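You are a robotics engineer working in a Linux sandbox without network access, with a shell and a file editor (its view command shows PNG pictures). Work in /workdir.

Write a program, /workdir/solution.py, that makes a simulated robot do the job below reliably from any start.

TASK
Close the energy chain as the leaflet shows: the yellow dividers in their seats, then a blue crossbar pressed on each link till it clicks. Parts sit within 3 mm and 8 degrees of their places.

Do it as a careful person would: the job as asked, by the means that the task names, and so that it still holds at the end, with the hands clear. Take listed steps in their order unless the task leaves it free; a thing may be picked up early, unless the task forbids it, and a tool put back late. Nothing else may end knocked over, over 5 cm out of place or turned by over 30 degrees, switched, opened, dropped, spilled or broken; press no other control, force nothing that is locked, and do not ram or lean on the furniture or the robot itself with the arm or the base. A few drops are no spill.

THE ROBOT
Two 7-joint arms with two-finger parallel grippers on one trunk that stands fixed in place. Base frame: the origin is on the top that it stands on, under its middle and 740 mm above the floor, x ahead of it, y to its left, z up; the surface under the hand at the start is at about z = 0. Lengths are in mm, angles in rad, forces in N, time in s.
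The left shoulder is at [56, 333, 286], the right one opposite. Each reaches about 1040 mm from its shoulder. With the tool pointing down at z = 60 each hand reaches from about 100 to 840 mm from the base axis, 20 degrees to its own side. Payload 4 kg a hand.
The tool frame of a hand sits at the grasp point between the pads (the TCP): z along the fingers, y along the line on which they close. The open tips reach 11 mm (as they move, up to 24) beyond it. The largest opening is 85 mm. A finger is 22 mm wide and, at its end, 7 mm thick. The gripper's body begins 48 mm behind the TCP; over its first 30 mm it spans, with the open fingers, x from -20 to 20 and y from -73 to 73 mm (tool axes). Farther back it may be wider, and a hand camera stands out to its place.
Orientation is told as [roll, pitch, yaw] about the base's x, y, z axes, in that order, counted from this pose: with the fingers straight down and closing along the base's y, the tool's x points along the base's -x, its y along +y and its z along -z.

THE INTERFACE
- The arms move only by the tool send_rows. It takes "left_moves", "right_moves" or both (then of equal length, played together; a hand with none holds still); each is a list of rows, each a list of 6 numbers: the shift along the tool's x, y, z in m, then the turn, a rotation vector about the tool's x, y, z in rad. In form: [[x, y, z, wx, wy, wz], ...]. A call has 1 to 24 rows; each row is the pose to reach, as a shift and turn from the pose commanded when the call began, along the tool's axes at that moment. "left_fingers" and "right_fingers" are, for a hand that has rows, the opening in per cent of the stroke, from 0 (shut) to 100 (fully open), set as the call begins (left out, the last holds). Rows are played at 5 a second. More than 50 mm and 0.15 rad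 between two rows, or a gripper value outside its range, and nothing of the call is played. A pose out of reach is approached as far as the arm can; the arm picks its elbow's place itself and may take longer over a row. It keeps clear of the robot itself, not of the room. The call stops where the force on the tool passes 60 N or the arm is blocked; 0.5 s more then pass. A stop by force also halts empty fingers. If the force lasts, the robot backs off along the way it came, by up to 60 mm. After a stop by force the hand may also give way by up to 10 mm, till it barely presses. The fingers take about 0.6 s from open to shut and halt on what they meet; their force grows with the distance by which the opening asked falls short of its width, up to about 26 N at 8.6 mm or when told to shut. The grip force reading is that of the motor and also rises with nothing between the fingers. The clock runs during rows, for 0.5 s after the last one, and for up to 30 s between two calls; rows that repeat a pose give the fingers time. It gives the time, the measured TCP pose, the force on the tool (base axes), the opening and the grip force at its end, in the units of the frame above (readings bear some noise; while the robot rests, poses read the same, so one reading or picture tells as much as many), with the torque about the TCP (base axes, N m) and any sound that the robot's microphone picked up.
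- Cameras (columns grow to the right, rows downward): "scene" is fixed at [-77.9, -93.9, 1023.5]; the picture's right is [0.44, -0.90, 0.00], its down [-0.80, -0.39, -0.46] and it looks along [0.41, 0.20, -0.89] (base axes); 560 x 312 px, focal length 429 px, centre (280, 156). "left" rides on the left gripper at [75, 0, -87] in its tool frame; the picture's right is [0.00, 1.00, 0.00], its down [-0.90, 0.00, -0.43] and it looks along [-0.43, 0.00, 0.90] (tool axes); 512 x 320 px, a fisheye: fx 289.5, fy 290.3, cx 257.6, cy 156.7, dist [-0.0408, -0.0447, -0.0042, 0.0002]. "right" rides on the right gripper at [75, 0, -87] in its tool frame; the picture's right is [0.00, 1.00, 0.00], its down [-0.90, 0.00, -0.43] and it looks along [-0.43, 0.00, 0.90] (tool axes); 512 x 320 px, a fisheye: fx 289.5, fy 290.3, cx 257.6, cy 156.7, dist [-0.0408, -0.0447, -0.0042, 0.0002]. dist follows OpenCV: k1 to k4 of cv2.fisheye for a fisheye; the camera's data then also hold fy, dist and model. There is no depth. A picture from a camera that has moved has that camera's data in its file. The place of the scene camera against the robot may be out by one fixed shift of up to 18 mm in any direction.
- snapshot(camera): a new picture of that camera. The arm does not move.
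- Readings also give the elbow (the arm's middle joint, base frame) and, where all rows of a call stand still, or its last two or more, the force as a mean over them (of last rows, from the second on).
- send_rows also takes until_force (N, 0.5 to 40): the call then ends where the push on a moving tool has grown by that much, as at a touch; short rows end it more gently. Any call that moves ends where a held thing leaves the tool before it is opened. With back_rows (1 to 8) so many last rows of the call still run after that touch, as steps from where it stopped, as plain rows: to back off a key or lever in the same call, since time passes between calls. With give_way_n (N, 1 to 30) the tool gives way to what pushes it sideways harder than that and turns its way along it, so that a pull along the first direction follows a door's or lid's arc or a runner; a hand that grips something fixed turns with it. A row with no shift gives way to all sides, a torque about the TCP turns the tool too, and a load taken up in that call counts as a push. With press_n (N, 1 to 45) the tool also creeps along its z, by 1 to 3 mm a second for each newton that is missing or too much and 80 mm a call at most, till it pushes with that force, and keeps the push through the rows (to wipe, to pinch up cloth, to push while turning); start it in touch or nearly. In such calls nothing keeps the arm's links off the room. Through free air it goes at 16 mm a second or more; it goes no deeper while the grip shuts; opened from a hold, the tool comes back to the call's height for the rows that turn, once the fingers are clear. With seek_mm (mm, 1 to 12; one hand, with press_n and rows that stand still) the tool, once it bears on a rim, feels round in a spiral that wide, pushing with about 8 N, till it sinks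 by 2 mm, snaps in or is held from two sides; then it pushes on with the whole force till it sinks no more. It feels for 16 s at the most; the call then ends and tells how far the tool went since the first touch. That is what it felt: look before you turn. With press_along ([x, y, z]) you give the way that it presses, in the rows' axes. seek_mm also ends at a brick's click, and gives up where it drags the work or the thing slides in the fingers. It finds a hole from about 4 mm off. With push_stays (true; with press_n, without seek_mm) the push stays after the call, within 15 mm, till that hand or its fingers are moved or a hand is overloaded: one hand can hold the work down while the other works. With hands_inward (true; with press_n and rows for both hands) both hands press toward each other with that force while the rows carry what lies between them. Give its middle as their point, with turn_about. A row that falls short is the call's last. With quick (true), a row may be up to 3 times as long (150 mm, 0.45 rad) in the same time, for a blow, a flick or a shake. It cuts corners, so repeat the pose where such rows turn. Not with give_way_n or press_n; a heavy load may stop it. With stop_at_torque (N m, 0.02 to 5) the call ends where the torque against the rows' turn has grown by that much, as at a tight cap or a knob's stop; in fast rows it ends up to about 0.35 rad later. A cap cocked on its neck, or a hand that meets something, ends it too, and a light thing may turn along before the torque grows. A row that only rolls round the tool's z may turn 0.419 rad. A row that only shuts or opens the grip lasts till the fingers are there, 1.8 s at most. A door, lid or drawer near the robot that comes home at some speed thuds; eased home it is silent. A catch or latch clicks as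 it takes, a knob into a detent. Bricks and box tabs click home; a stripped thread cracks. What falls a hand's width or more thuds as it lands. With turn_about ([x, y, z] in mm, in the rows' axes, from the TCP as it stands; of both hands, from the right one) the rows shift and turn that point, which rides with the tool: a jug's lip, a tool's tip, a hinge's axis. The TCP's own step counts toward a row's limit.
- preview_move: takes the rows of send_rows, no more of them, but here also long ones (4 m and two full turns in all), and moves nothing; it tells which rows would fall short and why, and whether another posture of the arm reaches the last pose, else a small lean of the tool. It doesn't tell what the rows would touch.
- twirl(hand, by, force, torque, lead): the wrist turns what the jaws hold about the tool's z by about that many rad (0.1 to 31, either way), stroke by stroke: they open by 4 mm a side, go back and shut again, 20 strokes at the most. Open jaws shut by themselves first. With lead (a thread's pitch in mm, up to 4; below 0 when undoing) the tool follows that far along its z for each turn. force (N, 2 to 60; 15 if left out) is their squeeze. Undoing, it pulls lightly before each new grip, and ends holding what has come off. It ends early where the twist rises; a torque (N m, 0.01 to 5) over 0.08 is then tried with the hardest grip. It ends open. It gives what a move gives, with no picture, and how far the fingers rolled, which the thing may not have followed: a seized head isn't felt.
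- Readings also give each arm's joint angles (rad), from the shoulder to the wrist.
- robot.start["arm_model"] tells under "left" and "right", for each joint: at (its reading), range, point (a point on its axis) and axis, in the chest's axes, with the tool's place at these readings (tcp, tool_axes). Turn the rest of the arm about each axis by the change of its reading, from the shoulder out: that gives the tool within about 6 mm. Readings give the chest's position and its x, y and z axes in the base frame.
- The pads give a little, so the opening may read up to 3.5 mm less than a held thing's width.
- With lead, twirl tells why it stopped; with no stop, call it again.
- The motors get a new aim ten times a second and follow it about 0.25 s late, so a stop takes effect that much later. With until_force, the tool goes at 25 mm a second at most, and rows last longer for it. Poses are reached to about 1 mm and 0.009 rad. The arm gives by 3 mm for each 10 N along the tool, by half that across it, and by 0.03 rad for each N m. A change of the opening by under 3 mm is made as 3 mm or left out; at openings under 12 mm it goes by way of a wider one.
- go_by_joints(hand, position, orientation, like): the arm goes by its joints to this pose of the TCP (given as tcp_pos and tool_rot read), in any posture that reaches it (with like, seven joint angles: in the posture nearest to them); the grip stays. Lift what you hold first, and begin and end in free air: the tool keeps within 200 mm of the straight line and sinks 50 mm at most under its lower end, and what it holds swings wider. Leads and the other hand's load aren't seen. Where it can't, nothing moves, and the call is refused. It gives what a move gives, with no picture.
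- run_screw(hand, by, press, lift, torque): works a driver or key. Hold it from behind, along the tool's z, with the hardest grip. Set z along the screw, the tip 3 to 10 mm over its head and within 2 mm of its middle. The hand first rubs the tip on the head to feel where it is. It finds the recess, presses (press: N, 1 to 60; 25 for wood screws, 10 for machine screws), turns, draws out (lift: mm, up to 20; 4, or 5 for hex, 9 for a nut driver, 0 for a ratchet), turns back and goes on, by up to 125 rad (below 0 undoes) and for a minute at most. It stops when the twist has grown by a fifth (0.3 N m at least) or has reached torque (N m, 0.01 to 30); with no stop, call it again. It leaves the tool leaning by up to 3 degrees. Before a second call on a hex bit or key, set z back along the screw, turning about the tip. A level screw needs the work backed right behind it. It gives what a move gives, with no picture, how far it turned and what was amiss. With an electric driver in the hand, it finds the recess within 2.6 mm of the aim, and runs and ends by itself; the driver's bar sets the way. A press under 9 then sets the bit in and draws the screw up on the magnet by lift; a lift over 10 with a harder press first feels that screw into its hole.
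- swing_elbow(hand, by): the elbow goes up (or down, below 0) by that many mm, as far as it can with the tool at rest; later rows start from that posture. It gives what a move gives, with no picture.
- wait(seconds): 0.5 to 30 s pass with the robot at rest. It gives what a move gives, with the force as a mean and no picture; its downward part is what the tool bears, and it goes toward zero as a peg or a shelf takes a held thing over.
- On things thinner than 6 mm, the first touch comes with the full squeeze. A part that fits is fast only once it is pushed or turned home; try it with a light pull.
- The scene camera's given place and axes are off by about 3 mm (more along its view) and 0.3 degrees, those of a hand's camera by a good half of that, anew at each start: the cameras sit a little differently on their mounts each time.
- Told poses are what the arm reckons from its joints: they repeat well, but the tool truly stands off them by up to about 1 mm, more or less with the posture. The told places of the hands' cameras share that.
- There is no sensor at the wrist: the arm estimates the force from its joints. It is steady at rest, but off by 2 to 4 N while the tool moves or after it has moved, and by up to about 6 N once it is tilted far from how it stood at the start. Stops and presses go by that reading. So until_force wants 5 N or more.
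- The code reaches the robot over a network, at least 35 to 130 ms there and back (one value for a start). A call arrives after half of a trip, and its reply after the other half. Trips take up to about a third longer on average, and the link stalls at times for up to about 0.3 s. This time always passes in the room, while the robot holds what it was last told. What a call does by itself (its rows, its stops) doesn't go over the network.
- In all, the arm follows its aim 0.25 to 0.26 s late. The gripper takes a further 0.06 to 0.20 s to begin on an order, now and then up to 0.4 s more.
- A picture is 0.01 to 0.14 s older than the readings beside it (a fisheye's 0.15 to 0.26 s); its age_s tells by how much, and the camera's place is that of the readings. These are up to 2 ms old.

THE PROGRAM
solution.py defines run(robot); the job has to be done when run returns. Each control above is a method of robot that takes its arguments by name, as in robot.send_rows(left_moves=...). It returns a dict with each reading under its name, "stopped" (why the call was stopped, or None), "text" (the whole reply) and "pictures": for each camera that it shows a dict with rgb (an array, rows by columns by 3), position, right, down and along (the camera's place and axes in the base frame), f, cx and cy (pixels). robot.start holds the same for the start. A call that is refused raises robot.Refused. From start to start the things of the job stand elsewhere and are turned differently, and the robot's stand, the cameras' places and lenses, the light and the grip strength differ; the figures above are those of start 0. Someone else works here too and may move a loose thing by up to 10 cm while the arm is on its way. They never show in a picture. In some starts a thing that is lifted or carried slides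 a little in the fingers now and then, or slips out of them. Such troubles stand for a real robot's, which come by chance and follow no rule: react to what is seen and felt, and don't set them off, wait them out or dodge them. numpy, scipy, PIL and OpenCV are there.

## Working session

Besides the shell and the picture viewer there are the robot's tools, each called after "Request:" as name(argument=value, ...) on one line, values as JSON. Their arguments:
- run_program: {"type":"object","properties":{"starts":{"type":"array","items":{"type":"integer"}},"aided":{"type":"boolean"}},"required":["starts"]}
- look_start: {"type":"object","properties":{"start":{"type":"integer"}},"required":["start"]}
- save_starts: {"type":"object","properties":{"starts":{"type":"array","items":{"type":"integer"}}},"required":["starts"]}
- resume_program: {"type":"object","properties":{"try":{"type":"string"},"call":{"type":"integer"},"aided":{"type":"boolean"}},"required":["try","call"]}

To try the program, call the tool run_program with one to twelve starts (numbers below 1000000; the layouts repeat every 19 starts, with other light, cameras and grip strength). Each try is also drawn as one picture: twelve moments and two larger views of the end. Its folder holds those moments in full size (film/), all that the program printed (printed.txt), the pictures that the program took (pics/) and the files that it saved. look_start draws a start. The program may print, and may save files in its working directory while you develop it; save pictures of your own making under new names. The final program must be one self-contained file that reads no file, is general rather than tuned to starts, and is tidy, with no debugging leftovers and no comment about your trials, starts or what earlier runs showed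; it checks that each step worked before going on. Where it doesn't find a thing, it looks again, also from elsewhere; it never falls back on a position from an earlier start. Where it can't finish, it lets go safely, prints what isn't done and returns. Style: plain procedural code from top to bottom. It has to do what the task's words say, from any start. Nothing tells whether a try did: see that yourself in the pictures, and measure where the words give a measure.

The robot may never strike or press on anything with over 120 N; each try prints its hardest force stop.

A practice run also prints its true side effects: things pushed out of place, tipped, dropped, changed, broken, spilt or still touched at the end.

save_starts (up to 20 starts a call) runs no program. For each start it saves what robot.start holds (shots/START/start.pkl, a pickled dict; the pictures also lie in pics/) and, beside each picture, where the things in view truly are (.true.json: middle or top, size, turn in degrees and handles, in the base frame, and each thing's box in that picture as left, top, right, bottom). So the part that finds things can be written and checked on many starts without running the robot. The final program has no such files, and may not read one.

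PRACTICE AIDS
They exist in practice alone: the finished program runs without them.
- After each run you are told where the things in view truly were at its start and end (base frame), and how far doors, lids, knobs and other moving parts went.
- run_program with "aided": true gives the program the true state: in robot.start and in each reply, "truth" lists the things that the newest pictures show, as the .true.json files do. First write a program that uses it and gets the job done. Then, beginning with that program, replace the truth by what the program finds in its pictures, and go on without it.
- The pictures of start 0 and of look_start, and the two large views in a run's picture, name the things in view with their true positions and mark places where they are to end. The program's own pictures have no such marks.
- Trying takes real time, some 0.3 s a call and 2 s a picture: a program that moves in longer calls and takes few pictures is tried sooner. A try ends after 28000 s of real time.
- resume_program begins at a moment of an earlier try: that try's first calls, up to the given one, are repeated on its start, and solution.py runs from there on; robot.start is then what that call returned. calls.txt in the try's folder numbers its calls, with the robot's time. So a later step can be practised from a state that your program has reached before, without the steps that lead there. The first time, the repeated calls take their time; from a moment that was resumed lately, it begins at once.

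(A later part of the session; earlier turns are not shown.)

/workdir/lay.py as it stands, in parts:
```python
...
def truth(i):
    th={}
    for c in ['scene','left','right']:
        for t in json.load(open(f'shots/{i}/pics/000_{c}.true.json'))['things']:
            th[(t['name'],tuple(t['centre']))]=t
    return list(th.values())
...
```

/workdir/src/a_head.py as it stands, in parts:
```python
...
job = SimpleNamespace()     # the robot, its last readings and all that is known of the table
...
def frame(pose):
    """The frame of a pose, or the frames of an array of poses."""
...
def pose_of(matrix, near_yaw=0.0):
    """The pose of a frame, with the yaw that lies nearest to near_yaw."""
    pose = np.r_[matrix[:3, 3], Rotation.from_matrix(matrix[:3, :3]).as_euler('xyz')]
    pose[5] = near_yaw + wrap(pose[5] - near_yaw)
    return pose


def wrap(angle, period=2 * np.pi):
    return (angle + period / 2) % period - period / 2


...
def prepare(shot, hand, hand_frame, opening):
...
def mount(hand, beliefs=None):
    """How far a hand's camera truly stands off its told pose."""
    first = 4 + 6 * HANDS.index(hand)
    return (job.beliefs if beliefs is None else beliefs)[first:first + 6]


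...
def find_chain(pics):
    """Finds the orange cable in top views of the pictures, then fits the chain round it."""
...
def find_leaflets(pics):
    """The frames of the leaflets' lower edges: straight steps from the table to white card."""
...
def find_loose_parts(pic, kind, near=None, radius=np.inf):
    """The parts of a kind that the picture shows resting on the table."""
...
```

```bash
cd /workdir && ls && cat src/a_head.py
```

```text
base.py
calib.pkl
calib.py
col.py
d4
geo.py
lay.py
mont.py
partfit.py
pics
runs
shots
solution.py
src
start0
v
"""Close the energy chain: six dividers into their seats, then a crossbar on each of the six links.

Lengths are in mm, angles in rad. A pose is (x, y, z, roll, pitch, yaw), a frame its 4 x 4 matrix.
Hand frame: origin at the TCP, x away from the camera, y along the closing line, z up to the wrist.
Chain frame: origin on the table under its middle, x toward the orange cable, y toward link 1.
Part frame: origin under the standing part, x along its long side, z up.
"""
import itertools
from types import SimpleNamespace

import cv2
import numpy as np
from numpy.linalg import inv, norm
from scipy.ndimage import map_coordinates
from scipy.spatial.transform import Rotation

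# The robot
HANDS = ('right', 'left')
SIDE = {'right': -1, 'left': 1}
SHOULDER = {hand: np.array([60.0, 330.0 * SIDE[hand], 286.0]) for hand in HANDS}
WRIST = 309.5               # from the TCP up to the wrist's joint
TIP = 24.5                  # from the TCP down to the tips of nearly shut fingers
CAMERA = np.array([-75.0, 0.0, 87.0])
TOOL_AXES = np.diag([-1.0, 1.0, -1.0, 1.0])
PARKED = {'right': (380, -400, 330, 0, 0, -1.0), 'left': (165, 715, 330, 0, 0, 2.3)}

# The chain
LINKS = (2.5 - np.arange(6)) * 55.0
SEAT_X, PLATE_Z, FLOOR_Z, RIM_Z, WALL_Z = 12.8, 5.8, 12.1, 20.4, 49.4
CABLES = ((28.7, 18.2, 4.6), (0.0, 21.1, 3.7), (-28.7, 18.2, 4.6))      # x, z, radius

# The parts, as boxes from their lowest to their highest corner
SHAPE = {
    'divider': np.array([[[-9, -6, 0], [9, 6, 8]], [[-9, -2, 0], [9, 2, 29]]], float),
    'crossbar': np.array([[[-42, -10, 9.5], [42, 10, 14.5]], [[-42, -10, 0], [-37, 10, 14.5]],
                          [[37, -10, 0], [42, 10, 14.5]]], float),
}
HUE = {'divider': (37, 62), 'crossbar': (205, 238)}
SATURATION = {'divider': 0.42, 'crossbar': 0.30}
RESTS = {                   # roll, pitch and height of the part's origin for each way it can rest
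    'divider': {'standing': (0, 0, 0), 'flat': (1.76, 0, 7.4), 'on edge': (0, np.pi / 2, 9)},
    'crossbar': {'standing': (0, 0, 0), 'on edge': (np.pi / 2, 0, 10), 'upturned': (np.pi, 0, 14.5)},
}

job = SimpleNamespace()     # the robot, its last readings and all that is known of the table


# ---------------------------------------------------------------- geometry

def frame(pose):
    """The frame of a pose, or the frames of an array of poses."""
    pose = np.asarray(pose, float)
    out = np.zeros(pose.shape[:-1] + (4, 4))
    turns = Rotation.from_euler('xyz', pose[..., 3:].reshape(-1, 3)).as_matrix()
    out[..., :3, :3] = turns.reshape(pose.shape[:-1] + (3, 3))
    out[..., :3, 3] = pose[..., :3]
    out[..., 3, 3] = 1
    return out


def pose_of(matrix, near_yaw=0.0):
    """The pose of a frame, with the yaw that lies nearest to near_yaw."""
    pose = np.r_[matrix[:3, 3], Rotation.from_matrix(matrix[:3, :3]).as_euler('xyz')]
    pose[5] = near_yaw + wrap(pose[5] - near_yaw)
    return pose


def wrap(angle, period=2 * np.pi):
    return (angle + period / 2) % period - period / 2


def shift(x=0.0, y=0.0, z=0.0):
    return frame([x, y, z, 0, 0, 0])


def turn(roll=0.0, pitch=0.0, yaw=0.0):
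    return frame([0, 0, 0, roll, pitch, yaw])


def apply(matrix, points):
    return np.asarray(points, float) @ np.swapaxes(matrix[..., :3, :3], -1, -2) + (
        matrix[..., None, :3, 3] if matrix.ndim > 2 else matrix[:3, 3])


def angle_between(a, b):
    return norm(Rotation.from_matrix(a[:3, :3].T @ b[:3, :3]).as_rotvec())


def corners(boxes):
    pick = np.array(list(itertools.product((False, True), repeat=3)))
    return np.where(pick, boxes[:, None, 1], boxes[:, None, 0]).reshape(-1, 3)


def box_distance(points, boxes):
    """Signed distance of each point from the nearest of the boxes."""
    boxes = np.asarray(boxes, float)
    over = np.maximum(boxes[:, 0] - points[..., None, :], points[..., None, :] - boxes[:, 1])
    return (norm(np.maximum(over, 0), axis=-1) + np.minimum(over.max(-1), 0)).min(-1)


def hidden(points, eye, boxes):
    """Whether one of the boxes lies between each point and the eye."""
    boxes = np.asarray(boxes, float)
    way = (eye - points)[:, None] + 1e-9
    a, b = (boxes[:, 0] - points[:, None]) / way, (boxes[:, 1] - points[:, None]) / way
    enter, leave = np.minimum(a, b).max(2), np.maximum(a, b).min(2)
    return ((leave > enter) & (enter > 0.004) & (enter < 1)).any(1)


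# ---------------------------------------------------------------- pictures

def take_picture(hand):
    """A new picture of a hand's camera, with its colours balanced on the grey things in it."""
    shot = job.robot.snapshot(camera=hand)['pictures'][hand]
    return prepare(shot, hand, frame(hand_pose(hand)), job.now[hand + '_gripper_width'])


def prepare(shot, hand, hand_frame, opening):
    rgb = shot['rgb'].astype(np.float32) + 4
    sample = rgb[::4, ::4].reshape(-1, 3)
    sample = sample[(sample.min(1) > 50) & (sample.max(1) < 250)]
    casts, cast = np.log(sample[:, [0, 2]] / sample[:, [1]]), np.zeros(2)
    for width in (0.25, 0.15, 0.1):
        grey = np.abs(casts - cast).max(1) < width
        cast = np.median(casts[grey], 0) if grey.any() else cast
    rgb /= np.exp([cast[0], 0, cast[1]]).astype(np.float32)
    smooth = cv2.GaussianBlur(rgb, (0, 0), 0.6)
    told = np.eye(4)
    told[:3] = np.column_stack([shot['right'], shot['down'], shot['along'], shot['position']])
    return SimpleNamespace(
        hand=hand, hand_frame=hand_frame, opening=opening, told=told, eye=told @ frame(mount(hand)),
        focal=np.array([shot['f'], shot['fy']]), centre=np.array([shot['cx'], shot['cy']]),
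        lens=np.r_[np.asarray(shot['dist'])[::-1], 1], grey=smooth.mean(2),
        yellowness=smooth[..., :2].mean(2) - smooth[..., 2], hsv=cv2.cvtColor(smooth, cv2.COLOR_RGB2HSV))


def mount(hand, beliefs=None):
    """How far a hand's camera truly stands off its told pose."""
    first = 4 + 6 * HANDS.index(hand)
    return (job.beliefs if beliefs is None else beliefs)[first:first + 6]


def chain_frame(beliefs=None):
    x, y, z, yaw = (job.beliefs if beliefs is None else beliefs)[:4]
    return frame([x, y, z, 0, 0, yaw])


def project(pic, points, eye=None):
    """The pixels of points through the fisheye lens."""
    seen = apply(inv(pic.eye if eye is None else eye), points)
    radius = norm(seen[..., :2], axis=-1) + 1e-9
    angle = np.minimum(np.arctan2(radius, seen[..., 2]), 1.3)
    return pic.centre + pic.focal * seen[..., :2] * (angle * np.polyval(pic.lens, angle ** 2) / radius)[..., None]


def rays(pic, pixels):
    """The directions, in the base frame, in which these pixels look."""
    flat = (np.asarray(pixels, float) - pic.centre) / pic.focal
    radius = norm(flat, axis=-1, keepdims=True) + 1e-9
    angle = radius
    for _ in range(8):
        angle = radius / np.polyval(pic.lens, np.minimum(angle, 1.3) ** 2)
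    return np.concatenate([flat * np.sin(angle) / radius, np.cos(angle)], -1) @ pic.eye[:3, :3].T


def behind_hand(pic, points, margin=1.5):
    """Whether the camera's own fingers may hide these points."""
    half = pic.opening / 2
    tip = TIP - 13.5 * (pic.opening / 85) ** 3
    one = np.array([[[-11, half, -tip], [11, half + 7, 40]], [[-11, half + 7, 6 - tip], [11, half + 14, 40]],
                    [[-18, half + 1, 36 - tip], [20, 75, 70]]]) + [[-margin], [margin]]
    other = (one * [1, -1, 1])[:, [0, 1]]
    other[:, :, 1] = other[:, ::-1, 1]
    to_hand = inv(pic.hand_frame)
    return hidden(apply(to_hand, points), apply(to_hand, pic.eye[:3, 3]), np.r_[one, other])


def in_picture(pic, pixels, margin=4):
    rows, columns = pic.grey.shape
    inside = ((pixels >= margin) & (pixels < np.array([columns, rows]) - 1 - margin)).all(-1)
    return inside & (norm((pixels - pic.centre) / pic.focal, axis=-1) < 0.88)


def colour_mask(pic, hues, saturation):
    hue, sat, value = np.moveaxis(pic.hsv, 2, 0)
    return ((hue > hues[0]) & (hue < hues[1]) & (sat > saturation) & (sat * value > 18)).astype(np.uint8)


def sample(image, pixels):
    return map_coordinates(image, [pixels[..., 1], pixels[..., 0]], order=1, mode='nearest')


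def snap_to_edges(image, pixels, normals, reach):
    """Moves pixels along their normals to where the image rises most steeply; gives that rise too."""
    steps = np.arange(-reach - 1, reach + 1.01, 0.25)
    lines = pixels[:, None] + steps[:, None] * normals[:, None]
    along = (normals[:, ::-1] * [1, -1])[:, None]
    profile = sum(sample(image, lines + k * along) for k in (-1, 0, 1)) / 3
    rise = (profile[:, 8:] - profile[:, :-8] + profile[:, 6:-2] - profile[:, 2:-6]) / 3
    best = rise.argmax(1)
    inner = np.clip(best, 1, rise.shape[1] - 2)
    before, peak, after = (rise[np.arange(len(best)), inner + k] for k in (-1, 0, 1))
    offset = steps[inner + 4] + 0.25 * np.clip((after - before) / (4 * peak - 2 * before - 2 * after + 1e-6), -1, 1)
    return pixels + offset[:, None] * normals, np.where(best == inner, peak, 0)


def top_view(pic, image, grid):
    """An image of the picture as it falls on a grid of points; NaN where they aren't seen."""
    pixels = project(pic, grid)
    seen = in_picture(pic, pixels) & ~behind_hand(pic, grid.reshape(-1, 3)).reshape(grid.shape[:2])
    return np.where(seen, sample(image.astype(np.float32), pixels), np.nan)


def table_grid(height):
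    x, y = np.meshgrid(np.arange(0, 720, 3.0), np.arange(-600, 950, 3.0), indexing='ij')
    return np.dstack([x, y, np.full_like(x, height)])


# ---------------------------------------------------------------- seeing the chain and the leaflets

def chain_edges(eye):
    """Points on the chain's edges that an eye can see, with their directions and their brighter sides."""
    edges = []

    def add(start, end, bright):
        for share in (0.125, 0.375, 0.625, 0.875):
            edges.append((np.add(start, np.subtract(end, start) * share), np.subtract(end, start), bright))

    for link, y in enumerate(LINKS):
        for side, end in itertools.product((-1, 1), repeat=2):
            facing = (eye[1] - y) * end - 14
            if facing > 0 or facing > -20 or link % 2:
                z = PLATE_Z if facing > 0 else FLOOR_Z
                add((7 * side, y + 13.9 * end, z), (20 * side, y + 13.9 * end, z), (0, end, 0))
            add((37 * side, y + 11.9 * end, WALL_Z), (42 * side, y + 11.9 * end, WALL_Z), (0, end, 0))
            if abs(y + 23 * end) < 155:
                add((37 * side, y + 23.1 * end, WALL_Z), (44 * side, y + 23.1 * end, WALL_Z), (0, -end, 0))
            if eye[0] * side < 45:
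                add((45.9 * side, y + 13 * end, WALL_Z), (45.9 * side, y + 22 * end, WALL_Z), (side, 0, 0))
            bright = -side if eye[0] * side > 36 else side
            add((35.9 * side, y + 13 * end, WALL_Z), (35.9 * side, y + 22 * end, WALL_Z), (bright, 0, 0))
            if link % 2 == 0:
                x = SEAT_X * side
                add((x - 4, y + 10.4 * end, RIM_Z), (x + 4, y + 10.4 * end, RIM_Z), (0, end, 0))
                add((x + 6.6 * end, y - 6, RIM_Z), (x + 6.6 * end, y + 6, RIM_Z), (end, 0, 0))
        for (x, z, radius), side in itertools.product(CABLES if link % 2 else (), (-1, 1)):
            out = np.array([eye[2] - z, 0, x - eye[0]]) * side / np.hypot(eye[2] - z, x - eye[0])
            add(radius * out + (x, y - 9, z), radius * out + (x, y + 9, z), -out)
    points, directions, brights = (np.array(column, float) for column in zip(*edges))
    solids = [[(35.8, -165, 0), (45.2, 165, WALL_Z - 0.4)], [(-45.2, -165, 0), (-35.8, 165, WALL_Z - 0.4)],
              [(-45, 170, 0), (45, 182, 42)], [(-45, -182, 0), (45, -170, 42)]]
    solids += [[(x - r, -170, z - 0.6 * r), (x + r, 170, z + 0.6 * r)] for x, z, r in CABLES]
    seen = ~hidden(points, eye, solids)
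    return points[seen], directions[seen], brights[seen]


def fit_chain(pic):
    """Fits the chain's edges to a picture, and so refines the chain's place and the camera's mount.

    Gives the chain's frame as it stands against the hand in this picture, or None if it doesn't fit.
    """
    def chain_seen(values):
        slack = pic.hand_frame @ frame(values[16:]) @ inv(pic.hand_frame)
        return slack @ chain_frame(values)

    def pixels_of(values, points):
        return project(pic, apply(chain_seen(values), points), pic.told @ frame(mount(pic.hand, values)))

    prior = np.r_[job.beliefs, np.zeros(6)]
    prior_weight = np.diag(np.r_[np.zeros(16), np.repeat([0.4, 0.0015], 3) ** -2])
    prior_weight[:16, :16] = inv(job.doubt)
    nudges = np.diag(np.r_[1, 1, 1, 0.01, np.tile(np.repeat([1, 0.01], 3), 3)] * 0.01)
    coloured = cv2.dilate(sum(colour_mask(pic, HUE[kind], SATURATION[kind]) for kind in SHAPE), np.ones((7, 7)))
    points, directions, brights = chain_edges(apply(inv(chain_frame()), pic.eye[:3, 3]))
    pixels = pixels_of(prior, points)
    usable = (in_picture(pic, pixels, 8) & (sample(coloured, pixels) == 0)
              & ~behind_hand(pic, apply(chain_frame(), points), 3))
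    if usable.sum() < 40:
        return None
    points, directions, brights = points[usable], directions[usable], brights[usable]
    values = prior.copy()
    for reach in (5, 4, 3, 2, 1.5, 1.5):
        pixels = pixels_of(values, points)
        normals = (pixels_of(values, points + 0.01 * directions) - pixels)[:, ::-1] * [1, -1]
        normals *= np.sign((normals * (pixels_of(values, points + 0.1 * brights) - pixels)).sum(1))[:, None]
        normals /= norm(normals, axis=1, keepdims=True) + 1e-12
        found, rise = snap_to_edges(pic.grey, pixels, normals, reach)
        errors = ((pixels - found) * normals).sum(1)
        slopes = np.column_stack([((pixels_of(values + nudge, points) - pixels) * normals).sum(1) / nudge.sum()
                                  for nudge in nudges])
        step = np.zeros(22)
        for _ in range(6):
            left = errors + slopes @ step
            weights = (rise > 2.5) * np.minimum(rise / 15, 1) ** 2 / (1 + (left / (0.25 * reach)) ** 2)
            weight = slopes.T @ (slopes * weights[:, None]) + prior_weight
            step = -np.linalg.solve(weight, slopes.T @ (weights * errors) + prior_weight @ (values - prior))
        values += step
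    pic.agreement = np.mean((rise > 2.5) & (np.abs(left) < 0.7))
    if pic.agreement < 0.4:
        return None
    job.beliefs, job.doubt = values[:16], inv(weight)[:16, :16]
    pic.eye = pic.told @ frame(mount(pic.hand))
    return chain_seen(values)


def find_chain(pics):
    """Finds the orange cable in top views of the pictures, then fits the chain round it."""
    grid = table_grid(CABLES[0][1])
    orange = np.max([np.nan_to_num(top_view(pic, colour_mask(pic, (12, 31), 0.55), grid)) for pic in pics], 0)
    joined = cv2.dilate((orange > 0.5).astype(np.uint8), np.ones((3, 3)))
    count, labels = cv2.connectedComponents(joined)
    for label in range(1, count):
        spots = grid[(labels == label) & (orange > 0.5)][:, :2]
        if len(spots) < 120:
            continue
        middle = spots.mean(0)
        along, across = np.linalg.svd(spots - middle, full_matrices=False)[2]
        reach = (spots - middle) @ along
        if abs(np.ptp(reach) - 328) > 22 or np.std((spots - middle) @ across) > 6:
            continue
        middle += along * (reach.min() + reach.max()) / 2
        for way in sorted((along, -along), key=lambda way: -way[1]):
            yaw = np.arctan2(-way[0], way[1])
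            job.beliefs = np.r_[middle - CABLES[0][0] * np.array([np.cos(yaw), np.sin(yaw)]), 0, yaw, np.zeros(12)]
            job.doubt = np.diag(np.r_[5, 5, 0.4, 0.02, np.tile(np.repeat([1.2, 0.003], 3), 2)] ** 2)
            nearest_first = sorted(pics, key=lambda pic: norm(project(pic, job.beliefs[:3]) - pic.centre))
            if [pic for pic in nearest_first if fit_chain(pic) is not None]:
                return True
    return False


def find_leaflets(pics):
    """The frames of the leaflets' lower edges: straight steps from the table to white card."""
    grid = table_grid(0)
    rises, seen = np.zeros(grid.shape[:2]), np.zeros(grid.shape[:2])
    for pic in pics:
        light = np.log(top_view(pic, pic.hsv[..., 2] * (1 - pic.hsv[..., 1]) + 30, grid))
        ahead = np.minimum(np.roll(light, -2, 0), np.roll(light, -3, 0))
        behind = np.maximum(np.roll(light, 2, 0), np.roll(light, 4, 0))
        rise = np.clip((ahead - behind) / 0.15, -0.2, 1)
        rises += np.nan_to_num(rise)
        seen += np.isfinite(rise)
    edge = np.where(seen > 0, rises / np.maximum(seen, 1), 0).astype(np.float32)
    edge[apply(inv(chain_frame()), grid)[..., 0] < 100] = 0
    leaflets = []
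    for _ in range(2):
        tries = []
        for yaw in np.arange(-0.3, 0.301, 0.01):
            line = np.zeros((45, 141), np.float32)
            line[np.round(22 - np.sin(yaw) * np.arange(-70, 71)).astype(int), np.arange(141)] = 1 / 141
            score = cv2.filter2D(edge, -1, line, borderType=cv2.BORDER_CONSTANT)
            tries.append((score.max(), *grid.reshape(-1, 3)[score.argmax()], 0, 0, yaw))
        score, *pose = max(tries)
        if score > 0.35:
            leaflets.append(frame(pose))
            edge[np.abs(apply(inv(leaflets[-1]), grid)[..., 1]) < 240] = 0
    return leaflets


# ---------------------------------------------------------------- seeing the parts

def outline_gap(kind, frames, pic, directions):
    """How many pixels each ray passes outside a part's outline, for each of the part's frames."""
    boxes = SHAPE[kind]
    half = (boxes[:, 1] - boxes[:, 0]) / 2
    back = inv(frames)
    eye = apply(back, pic.eye[None, :3, 3]) - boxes.mean(1)
    signs = np.array([np.roll((0, a, b), axis) for axis in range(3) for a in (-1, 1) for b in (-1, 1)])
    on_outline = (signs * eye[:, :, None] > half[:, None]).sum(-1) == 1
    normals = np.cross(signs * half[:, None] - eye[:, :, None], signs == 0)
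    normals *= np.sign((normals * eye[:, :, None]).sum(-1, keepdims=True)) / norm(normals, axis=-1, keepdims=True)
    gaps = normals @ (back[:, None, :3, :3] @ directions.T)
    return np.where(on_outline[..., None], gaps, -1).max(2).min(1) * pic.focal[0]


def find_blobs(pic, kind):
    """The patches of a part's colour: their masks, and the rays through the free part of their outlines."""
    mask = cv2.morphologyEx(colour_mask(pic, HUE[kind], SATURATION[kind]), cv2.MORPH_CLOSE, np.ones((2, 2)))
    colour = pic.yellowness if kind == 'divider' else -pic.yellowness
    blobs = []
    for outline in cv2.findContours(mask, cv2.RETR_EXTERNAL, cv2.CHAIN_APPROX_NONE)[0]:
        if cv2.contourArea(outline) < 15:
            continue
        filled = cv2.drawContours(np.zeros_like(mask), [outline], 0, 1, -1)
        pixels = outline[:, 0].astype(float)
        inward = (np.roll(pixels, -2, 0) - np.roll(pixels, 2, 0))[:, ::-1] * [1, -1]
        inward /= norm(inward, axis=1, keepdims=True) + 1e-9
        pixels, rise = snap_to_edges(colour, pixels - 0.5 * inward, inward, 1.75)
        directions = rays(pic, pixels)
        free = in_picture(pic, pixels, 2) & ~behind_hand(pic, pic.eye[:3, 3] + 400 * directions)
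        directions = directions[free & (rise > 3)]
        if len(directions) >= 10:
            blobs.append(SimpleNamespace(mask=filled, middle=rays(pic, outline[:, 0].mean(0)), whole=free.all(),
                                         outline=directions[::1 + len(directions) // 120]))
    return blobs


def fit_outline(kind, pic, outline, base, poses, spread, rounds=10):
    """Moves the frames base @ frame(pose) till the part's outline meets the rays.

    spread tells how far each of a pose's six numbers may stray. Gives the best frame and its misfit.
    """
    first = np.array(poses, float).reshape(-1, 6)
    free = np.flatnonzero(spread)
    stiffness = np.diag((0.5 / np.asarray(spread, float)[free]) ** 2)
    nudges = np.r_[np.zeros((1, 6)), np.diag(np.repeat([0.02, 0.001], 3))[free]]
    poses = first.copy()
    for scale in np.geomspace(6, 0.6, rounds):
        frames = base @ frame(poses[:, None] + nudges).reshape(-1, 4, 4)
        gaps = outline_gap(kind, frames, pic, outline).reshape(len(poses), len(nudges), -1)
        slopes = (gaps[:, 1:] - gaps[:, :1]) / nudges[1:].sum(1)[:, None]
        weighted = slopes / (1 + (gaps[:, :1] / scale) ** 2)
        pull = weighted @ gaps[:, 0, :, None] + stiffness @ (poses - first)[:, free, None]
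        step = np.linalg.solve(weighted @ np.swapaxes(slopes, 1, 2) + stiffness, pull)[..., 0]
        poses[:, free] -= np.clip(step, -np.repeat([10, 0.3], 3)[free], np.repeat([10, 0.3], 3)[free])
    frames = base @ frame(poses)
    misfits = np.minimum(np.abs(outline_gap(kind, frames, pic, outline)), 4).mean(1)
    return frames[misfits.argmin()], misfits.min()


def overlap(kind, pic, part_frame, mask):
    """The share that a part's expected picture and a mask have in common, where fingers hide neither."""
    spots = np.r_[project(pic, apply(part_frame, corners(SHAPE[kind]))), np.argwhere(mask)[:, ::-1]]
    low = np.maximum(spots.min(0) - 1, 0).astype(int)
    high = np.minimum(spots.max(0) + 2, mask.shape[::-1]).astype(int)
    if (high <= low).any():
        return 0.0
    pixels = np.mgrid[low[0]:high[0], low[1]:high[1]].reshape(2, -1).T
    directions = rays(pic, pixels)
    free = ~behind_hand(pic, pic.eye[:3, 3] + 400 * directions)
    expected = outline_gap(kind, part_frame[None], pic, directions)[0] < 0
    seen = mask[pixels[:, 1], pixels[:, 0]] > 0
    return (expected & seen & free).sum() / max(((expected | seen) & free).sum(), 1)


def find_loose_parts(pic, kind, near=None, radius=np.inf):
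    """The parts of a kind that the picture shows resting on the table."""
    parts, eye = [], pic.eye[:3, 3]
    middle = corners(SHAPE[kind]).mean(0)
    for blob in find_blobs(pic, kind):
        if blob.middle[2] > -0.4:
            continue
        distance = (middle[2] - eye[2]) / blob.middle[2]
        spot = eye + blob.middle * distance
        size = np.sqrt(blob.mask.sum()) * distance / pic.focal[0] / {'divider': 20, 'crossbar': 44}[kind]
        if not 0.55 < size < 1.5 or (near is not None and norm(spot[:2] - near[:2]) > radius):
            continue
        fits = []
        for rest, (roll, pitch, height) in RESTS[kind].items():
            yaws = np.arange(0, np.pi if rest == 'standing' else 2 * np.pi, np.pi / 6)
            poses = np.array([[0, 0, height + job.beliefs[2], roll, pitch, yaw] for yaw in yaws])
            poses[:, :2] = spot[:2] - apply(frame(poses), middle[None])[:, 0, :2]
            found, misfit = fit_outline(kind, pic, blob.outline, np.eye(4), poses, (50, 50, 0, 0, 0, 3))
            fits.append(SimpleNamespace(kind=kind, rest=rest, frame=found, misfit=misfit, whole=blob.whole,
                                        distance=distance, overlap=overlap(kind, pic, found, blob.mask)))
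        parts.append(min(fits, key=lambda fit: fit.misfit - fit.overlap - 0.1 * (fit.rest == 'standing')))
    return parts
```

```bash
cd /workdir && cat src/b_move.py src/t_survey.py && cat lay.py mont.py && ls runs
```

```text
# ---------------------------------------------------------------- moving the hands

def azimuth(hand, point):
    """The direction of a point from an arm's base, counted on from the way that it faces."""
    way = np.asarray(point)[..., :2] - SHOULDER[hand][:2]
    return np.arctan2(way[..., 1], way[..., 0])


def wrist_of(poses):
    return apply(frame(poses), [[0, 0, WRIST]])[..., 0, :]


def easy_yaw(hand, pose):
    """The yaw at which the wrist's last joint stands in the middle of its range."""
    return azimuth(hand, wrist_of(pose)) + SIDE[hand] * 2.75


def hand_pose(hand):
    """The measured pose; its yaw counts whole turns as the wrist's last joint does."""
    pose = np.r_[job.now[hand + '_tcp_pos'], job.now[hand + '_tool_rot']].astype(float)
    by_joint = easy_yaw(hand, pose) - SIDE[hand] * job.now[hand + '_joint angles'][6]
    pose[5] = by_joint + wrap(pose[5] - by_joint)
    return pose


def rows_for(hand, poses):
    steps = inv(frame(hand_pose(hand)) @ TOOL_AXES) @ frame(poses) @ TOOL_AXES
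    return np.c_[steps[:, :3, 3] / 1000, Rotation.from_matrix(steps[:, :3, :3]).as_rotvec()].tolist()


def send(hand, rows, opening=None, **options):
    if opening is not None:
        options[hand + '_fingers'] = float(np.clip(opening / 0.85, 0, 100))
    job.now = job.robot.send_rows(**{hand + '_moves': rows}, **options)
    return job.now['stopped']


def set_fingers(hand, opening):
    send(hand, [[0.0] * 6] * 3, opening)


def follow(hand, poses, opening=None, **options):
    """Plays a path in calls of twenty rows; tells whether it ran to its end."""
    for first in range(0, len(poses), 20):
        rows = rows_for(hand, poses[first:first + 20])
        if send(hand, rows + rows[-1:] * (first + 20 >= len(poses)), opening, **options):
            return False
    return True


def line(start, end, step=30.0):
    count = int(max(norm(end[:3] - start[:3]) / step, np.abs(end[3:] - start[3:]).sum() / 0.12)) + 1
    return np.linspace(start, end, count + 1)[1:]


def move(hand, pose, step=30.0, opening=None, **options):
    return follow(hand, line(hand_pose(hand), np.asarray(pose, float), step), opening, **options)


def arc(hand, start, end):
    """A path on which the wrist swings round the arm's base, so that it stays within its reach."""
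    ends = wrist_of(np.array([start, end]))
    share = np.linspace(0, 1, 200)
    angle = np.interp(share, (0, 1), azimuth(hand, ends))
    radius = np.interp(share, (0, 1), norm(ends[:, :2] - SHOULDER[hand][:2], axis=1))
    poses = start + share[:, None] * (end - start)
    poses[:, :2] += SHOULDER[hand][:2] + radius[:, None] * np.c_[np.cos(angle), np.sin(angle)] - wrist_of(poses)[:, :2]
    steps = np.diff(poses, axis=0)
    length = np.cumsum(np.maximum(norm(steps[:, :3], axis=1) / 40, np.abs(steps[:, 3:]).sum(1) / 0.13))
    if length[-1] < 0.02:
        return poses[-1:]
    stops = np.linspace(0, length[-1], int(length[-1]) + 2)[1:]
    return np.column_stack([np.interp(stops, np.r_[0, length], column) for column in poses.T])


def raised(pose, height):
    return np.asarray(pose, float) + (0, 0, height, 0, 0, 0)


def hand_balls(opening):
    """Balls (x, y, z, radius) that cover the hand and the wrist."""
    half = opening / 2
    balls = [(0, 0, 80, 40), (0, 0, 125, 40), (42, 0, 100, 24), (-82, 0, 98, 23),
             (0, 0, 170, 40), (0, 0, 220, 40), (0, 0, 270, 46), (0, 0, WRIST, 50)]
    for side in (-1, 1):
        balls += [(x, side * (half + 3), -20, 5) for x in (-7, 0, 7)]
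        balls += [(x, side * (half + 7), z, 8) for x in (-5, 5) for z in (-12, 0)]
        balls += [(0, side * (half + 14), 22, 20), (0, side * (half / 2 + 32), 45, 21), (0, side * 52, 70, 21),
                  (-60, side * 30, 157, 27)]
    return np.array(balls, float)


def rod_distance(points, start, end, radius):
    along = np.subtract(end, start)
    share = np.clip((points - start) @ along / (along @ along), 0, 1)
    return norm(points - start - share[..., None] * along, axis=-1) - radius


def room(hand, poses, opening=30.0):
    """How far the hand stays, at each pose, from the robot's body, the leaflets and the ends of its reach."""
    poses = np.atleast_2d(poses)
    balls = hand_balls(opening)
    points = apply(frame(poses), balls[:, :3])
    other = HANDS[1 - HANDS.index(hand)]
    gaps = [rod_distance(points, (0, 0, -50), (0, 0, 20), 48), rod_distance(points, (-10, 0, 100), (-200, 0, 800), 24),
            box_distance(points, [[(-100, -26, 60), (72, 26, 100)]]),
            rod_distance(points, SHOULDER[other], wrist_of(np.array(PARKED[other])) + (0, 0, 300), 50)]
    for shoulder in SHOULDER.values():
        gaps += [rod_distance(points, shoulder * (1, 1, 0), shoulder, 48), norm(points - shoulder, axis=-1) - 68]
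    gaps = [gap - 8 for gap in gaps]
    for leaflet in job.leaflets:
        card = box_distance(apply(inv(leaflet @ turn(pitch=0.54)), points), [[(0, -212, 0), (300, 212, 305)]])
        behind = apply(inv(leaflet), points)
        gaps.append(np.maximum(card, np.maximum(behind[..., 0] - 200, behind[..., 2] - 268)) - 8)
    reach = norm(wrist_of(poses) - SHOULDER[hand], axis=1)
    spin = 2.9 - np.abs(poses[:, 5] - easy_yaw(hand, poses))
    return np.min([(np.min(gaps, 0) - balls[:, 3]).min(1), reach - 248, 722 - reach, 60 * spin], 0)


def routes(hand, start, end, lowest):
    """Paths that go up from start, across and down to end, the roomiest of the low ones first."""
    paths = []
    for height in (lowest, 170, 250, 330):
        up, over = (raised(pose, max(height - pose[2], 0)) for pose in (start, end))
        inward = (up + over) / 2
        inward[0] = job.beliefs[0]
        for across in ([arc(hand, up, over)], [line(up, over, 40)], [arc(hand, up, inward), arc(hand, inward, over)]):
            path = np.vstack([line(start, up)[:None if up[2] > start[2] + 0.5 else 0], *across,
                              line(over, end)[:None if over[2] > end[2] + 0.5 else 0]])
            least = min(room(hand, path).min(), 15)
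            paths.append((len(path) - 3 * least, least, path))
    enough = min(room(hand, np.array([start, end])).min() - 4, 0)
    return [path for _, least, path in sorted(paths, key=lambda entry: entry[0]) if least >= enough]


def reachable(hand, path):
    picks = np.unique(np.linspace(0, len(path) - 1, 24).round().astype(int))
    return 'fall short' not in job.robot.preview_move(**{hand + '_moves': rows_for(hand, path[picks])})['text']


def travel(hand, pose, opening=None, lowest=110.0, then=()):
    """Takes a hand to a pose above the table, if the robot can go there and on to the poses in then."""
    for path in routes(hand, hand_pose(hand), np.asarray(pose, float), lowest)[:3]:
        if reachable(hand, np.vstack([path, *then])):
            return follow(hand, path, opening)
    return False


def use(hand):
    """Gives the table to one hand: the other one goes out of its way."""
    other = HANDS[1 - HANDS.index(hand)]
    if norm(hand_pose(other)[:3] - PARKED[other][:3]) > 20:
        travel(other, PARKED[other], lowest=170)


def survey_pose(hand, y, lean):
    """A pose with the camera high above the table at y; a lean turns its view to the table's other half."""
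    x, yaw = (315, 0) if hand == 'right' else (290, np.pi)
    pose = np.array([0, 0, 0, 0, lean, yaw], float)
    pose[:3] = np.array([x, y, 400]) - apply(frame(pose), CAMERA)
    return pose

def run(robot):
    import pickle
    job.robot, job.now = robot, robot.start
    job.beliefs, job.leaflets = np.zeros(16), []
    job.beliefs[0] = 300
    shots = []
    for hand, ys in (('left', (520,)), ('right', (130, -90))):
        use(hand)
        for k, y in enumerate(ys):
            for backward in ((0, .55), (.55, 0))[k % 2]:
                pose = survey_pose(hand, y, backward)
                ok = travel(hand, pose, 85, lowest=280)
                shot = robot.snapshot(camera=hand)['pictures'][hand]
                shots.append((shot, hand, frame(hand_pose(hand)), job.now[hand + '_gripper_width']))
                print(hand, y, backward, ok, np.round(hand_pose(hand), 2), job.now[hand + '_joint angles'], job.now['t'])
    pickle.dump(shots, open('shots.pkl', 'wb'))
from geo import *
import json
def truth(i):
    th={}
    for c in ['scene','left','right']:
        for t in json.load(open(f'shots/{i}/pics/000_{c}.true.json'))['things']:
            th[(t['name'],tuple(t['centre']))]=t
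    return list(th.values())
if __name__=='__main__':
  out=[]
  for i in range(19):
    p=pickle.load(open(f'shots/{i}/start.pkl','rb'))['pictures']['scene']
    s=0.33
    im=ortho(p,[0,0,5],[0,-1,0],[-1,0,0],(-800,400),(-750,60),s)
    I=Image.fromarray(im);d=ImageDraw.Draw(I)
    f=lambda x,y:((800-y)*s,(750-x)*s)
    for y in (330,-330):
        for r in (46,235,730):
            a=f(60+r,y+r);b=f(60-r,y-r);d.ellipse([a,b],outline=(255,0,0) if y>0 else (0,160,0))
    d.text((2,2),str(i),fill=(255,0,255))
    out.append(np.array(I))
  out.append(out[0]*0)
  Image.fromarray(np.vstack([np.hstack(out[k*4:k*4+4]) for k in range(5)])).save('v/a.png')
import sys
from PIL import Image, ImageDraw
def mont(files, out, cols=3, scale=1.0, crop=None):
    ims=[Image.open(f).convert('RGB') for f in files]
    if crop: ims=[i.crop(crop) for i in ims]
    w=max(i.size[0] for i in ims); h=max(i.size[1] for i in ims)
    w=int(w*scale);h=int(h*scale)
    rows=(len(ims)+cols-1)//cols
    M=Image.new('RGB',(cols*w,rows*h))
    for k,i in enumerate(ims):
        i=i.resize((int(i.size[0]*scale),int(i.size[1]*scale)),Image.LANCZOS)
        ImageDraw.Draw(i).text((3,3),files[k].split('/')[-1],fill=(255,0,255))
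        M.paste(i,(k%cols*w,k//cols*h))
    M.save(out)
if __name__=='__main__':
    mont(sys.argv[4:],sys.argv[1],int(sys.argv[2]),float(sys.argv[3]))
002_start1
003_start0
004_start0
005_start0
006_start0
006_start11
006_start13
006_start2
006_start4
006_start5
006_start7
006_start8
```

```bash
cd /workdir && cat > t_vis.py <<'EOF'
import pickle,sys,time
exec(open('src/a_head.py').read()); exec(open('src/b_move.py').read())
from lay import truth
for s in [int(a) for a in sys.argv[1:]]:
    shots=pickle.load(open(f'runs/006_start{s}/shots.pkl','rb'))
    job.beliefs=np.zeros(16)
    t=time.process_time()
    pics=[prepare(*t_) for t_ in shots]
    t1=time.process_time()
    ok=find_chain(pics)
    t2=time.process_time()
    print('START',s,ok,np.round(job.beliefs,3),[round(getattr(p,'agreement',-1),2) for p in pics])
    for p in pics: p.eye=p.told@frame(mount(p.hand))
    lf=find_leaflets(pics)
    t3=time.process_time()
    T=truth(s)
    print(' leaflets',[np.round(pose_of(l),2)[[0,1,5]] for l in lf],[(t['centre'],t['yaw']) for t in T if 'leaflet' in t['name']])
    for kind,name in (('divider','chain divider'),('crossbar','crossbar')):
        tt=[t for t in T if t['name']==name]
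        hit=np.zeros(len(tt),int)
        for k,p in enumerate(pics):
            for f in find_loose_parts(p,kind):
                ps=pose_of(f.frame)
                d=[np.hypot(*(ps[:2]-t['centre'][:2])) for t in tt]
                j=int(np.argmin(d))
                if d[j]<12:
                    hit[j]+=1
                    dy=np.degrees(wrap(ps[5]-np.radians(tt[j]['yaw']+(90 if kind=='crossbar' else 0)),np.pi))
                    print('  ',kind,k,j,f.rest,np.round(ps[:2]-tt[j]['centre'][:2],1),round(dy,1),'mis %.2f ov %.2f'%(f.misfit,f.overlap),f.whole,int(f.distance))
                else: print('   FALSE',kind,k,f.rest,np.round(ps[:2]),'mis %.2f ov %.2f'%(f.misfit,f.overlap),f.whole,int(f.distance))
        print('  hits',kind,hit)
    print(' times',t1-t,t2-t1,t3-t2,time.process_time()-t3)
EOF
python3 t_vis.py 0
```

```text
START 0 True [ 3.09590e+02  1.05261e+02 -1.21000e-01  1.00000e-03  2.69000e-01
  4.53000e-01 -5.67000e-01 -2.00000e-03  1.00000e-03  3.00000e-03
  2.00000e-01  6.96000e-01 -1.06200e+00 -1.00000e-03  3.00000e-03
  1.00000e-03] [-1, np.float64(0.9), np.float64(0.87), np.float64(0.88), np.float64(0.84), np.float64(0.92)]
 leaflets [array([5.37e+02, 1.05e+02, 2.00e-02]), array([ 5.46e+02,  8.07e+02, -1.00e-02])] [([629.0, 105.0, 133.0], -90.0)]
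   divider 0 2 standing [-1.3  0.7] -1.1 mis 0.39 ov 0.69 True 459
   divider 0 4 standing [-2.2 -1. ] 0.8 mis 0.30 ov 0.58 True 423
   divider 1 0 standing [-0.2  0.3] -3.3 mis 0.24 ov 0.64 True 458
   FALSE divider 1 standing [592. 829.] mis 0.91 ov 0.43 True 581
   FALSE divider 2 on edge [880. 170.] mis 0.40 ov 0.41 True 682
   divider 2 3 standing [ 2.  -2.5] 18.5 mis 0.42 ov 0.67 True 546
   divider 2 5 flat [-2.   3.2] -8.7 mis 0.24 ov 0.70 True 517
   FALSE divider 2 flat [ 473. -449.] mis 0.64 ov 0.53 False 718
   divider 2 0 standing [0.1 1.5] -7.4 mis 0.46 ov 0.77 True 473
   FALSE divider 2 on edge [ 433. -306.] mis 0.31 ov 0.52 True 600
   divider 2 1 standing [-0.2 -2.1] 1.6 mis 0.16 ov 0.56 True 483
   FALSE divider 3 standing [ 437. -313.] mis 0.31 ov 0.59 False 599
   divider 3 1 standing [-0.6 -2.2] 0.4 mis 0.20 ov 0.64 True 483
   divider 3 4 standing [-1.5  1.1] 7.2 mis 0.43 ov 0.70 True 473
   divider 3 2 standing [-2.3  1.7] -5.0 mis 0.31 ov 0.68 True 444
   divider 4 5 standing [2.7 0.3] -1.9 mis 0.16 ov 0.90 False 439
   divider 4 0 standing [-1.  -1.3] -0.4 mis 0.20 ov 0.72 False 611
   divider 4 1 standing [-1.1 -2.4] -0.6 mis 0.40 ov 0.65 True 396
   FALSE divider 4 standing [ 259. -423.] mis 0.50 ov 0.60 True 513
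   divider 4 4 standing [-2.4  2.2] 6.5 mis 0.41 ov 0.70 True 623
   divider 4 2 standing [-3.5  1. ] -15.3 mis 0.39 ov 0.67 True 568
   divider 5 3 standing [0.6 0.2] 3.3 mis 0.28 ov 0.73 True 471
   divider 5 5 standing [1.3 0.3] -9.1 mis 0.52 ov 0.76 True 443
   FALSE divider 5 flat [ 473. -588.] mis 1.03 ov 0.52 True 644
   FALSE divider 5 flat [ 475. -519.] mis 0.81 ov 0.68 True 594
   FALSE divider 5 on edge [ 469. -439.] mis 1.11 ov 0.72 True 547
   FALSE divider 5 flat [464. 375.] mis 0.41 ov 0.77 True 613
   FALSE divider 5 standing [ 437. -313.] mis 0.56 ov 0.57 True 466
   FALSE divider 5 standing [ 259. -420.] mis 0.43 ov 0.53 True 513
   divider 5 1 standing [-1.1 -0.7] -4.5 mis 0.45 ov 0.59 True 398
  hits divider [3 4 3 2 3 3]
   FALSE crossbar 0 upturned [-34. -43.] mis 0.21 ov 0.60 True 756
   crossbar 1 3 standing [-0.2  0.8] 0.5 mis 1.23 ov 0.48 False 600
   crossbar 1 2 standing [-0.  1.] -0.2 mis 0.30 ov 0.75 True 636
   crossbar 1 1 standing [-0.4  1.6] 0.5 mis 0.25 ov 0.87 True 527
   crossbar 2 5 standing [0.3 0.5] -0.2 mis 0.26 ov 0.89 True 466
   crossbar 2 1 standing [2.  1.2] 0.5 mis 0.25 ov 0.90 True 418
   crossbar 2 2 standing [0.4 0.5] 0.0 mis 0.21 ov 0.82 True 415
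   crossbar 3 1 standing [1.6 1.4] 0.3 mis 0.23 ov 0.89 True 419
   crossbar 3 2 standing [0.3 0.2] 0.0 mis 0.24 ov 0.83 True 416
   crossbar 3 4 standing [-2.1  1.5] -0.8 mis 0.16 ov 0.58 True 416
   crossbar 3 3 standing [-1.6  0.3] -0.1 mis 0.19 ov 0.77 True 429
   FALSE crossbar 3 standing [132. 218.] mis 0.44 ov 0.45 True 441
   crossbar 4 5 standing [-0.4 -0.5] -0.0 mis 0.18 ov 0.88 True 405
   crossbar 4 2 standing [-1.   0.7] 0.2 mis 0.19 ov 0.85 False 421
   crossbar 4 4 standing [-1.1 -1.3] -0.1 mis 0.25 ov 0.80 True 465
   crossbar 4 3 standing [-3.1 -1.4] 0.2 mis 0.32 ov 0.81 True 448
   crossbar 4 0 on edge [  2.6 -10.4] 0.7 mis 0.17 ov 0.84 True 531
   crossbar 5 1 standing [0.6 1.6] 0.5 mis 0.55 ov 0.88 True 508
   crossbar 5 2 standing [-0.7  1.4] -0.0 mis 0.25 ov 0.84 True 424
   crossbar 5 5 standing [-0.2  0.5] 0.1 mis 0.23 ov 0.88 True 407
  hits crossbar [1 4 5 3 2 3]
 times 0.08959031800000006 1.735856192 2.312879023 1.3929015150000001<sys>:0: UserWarning: Gimbal lock detected. Setting third angle to zero since it is not possible to uniquely determine all angles.
```

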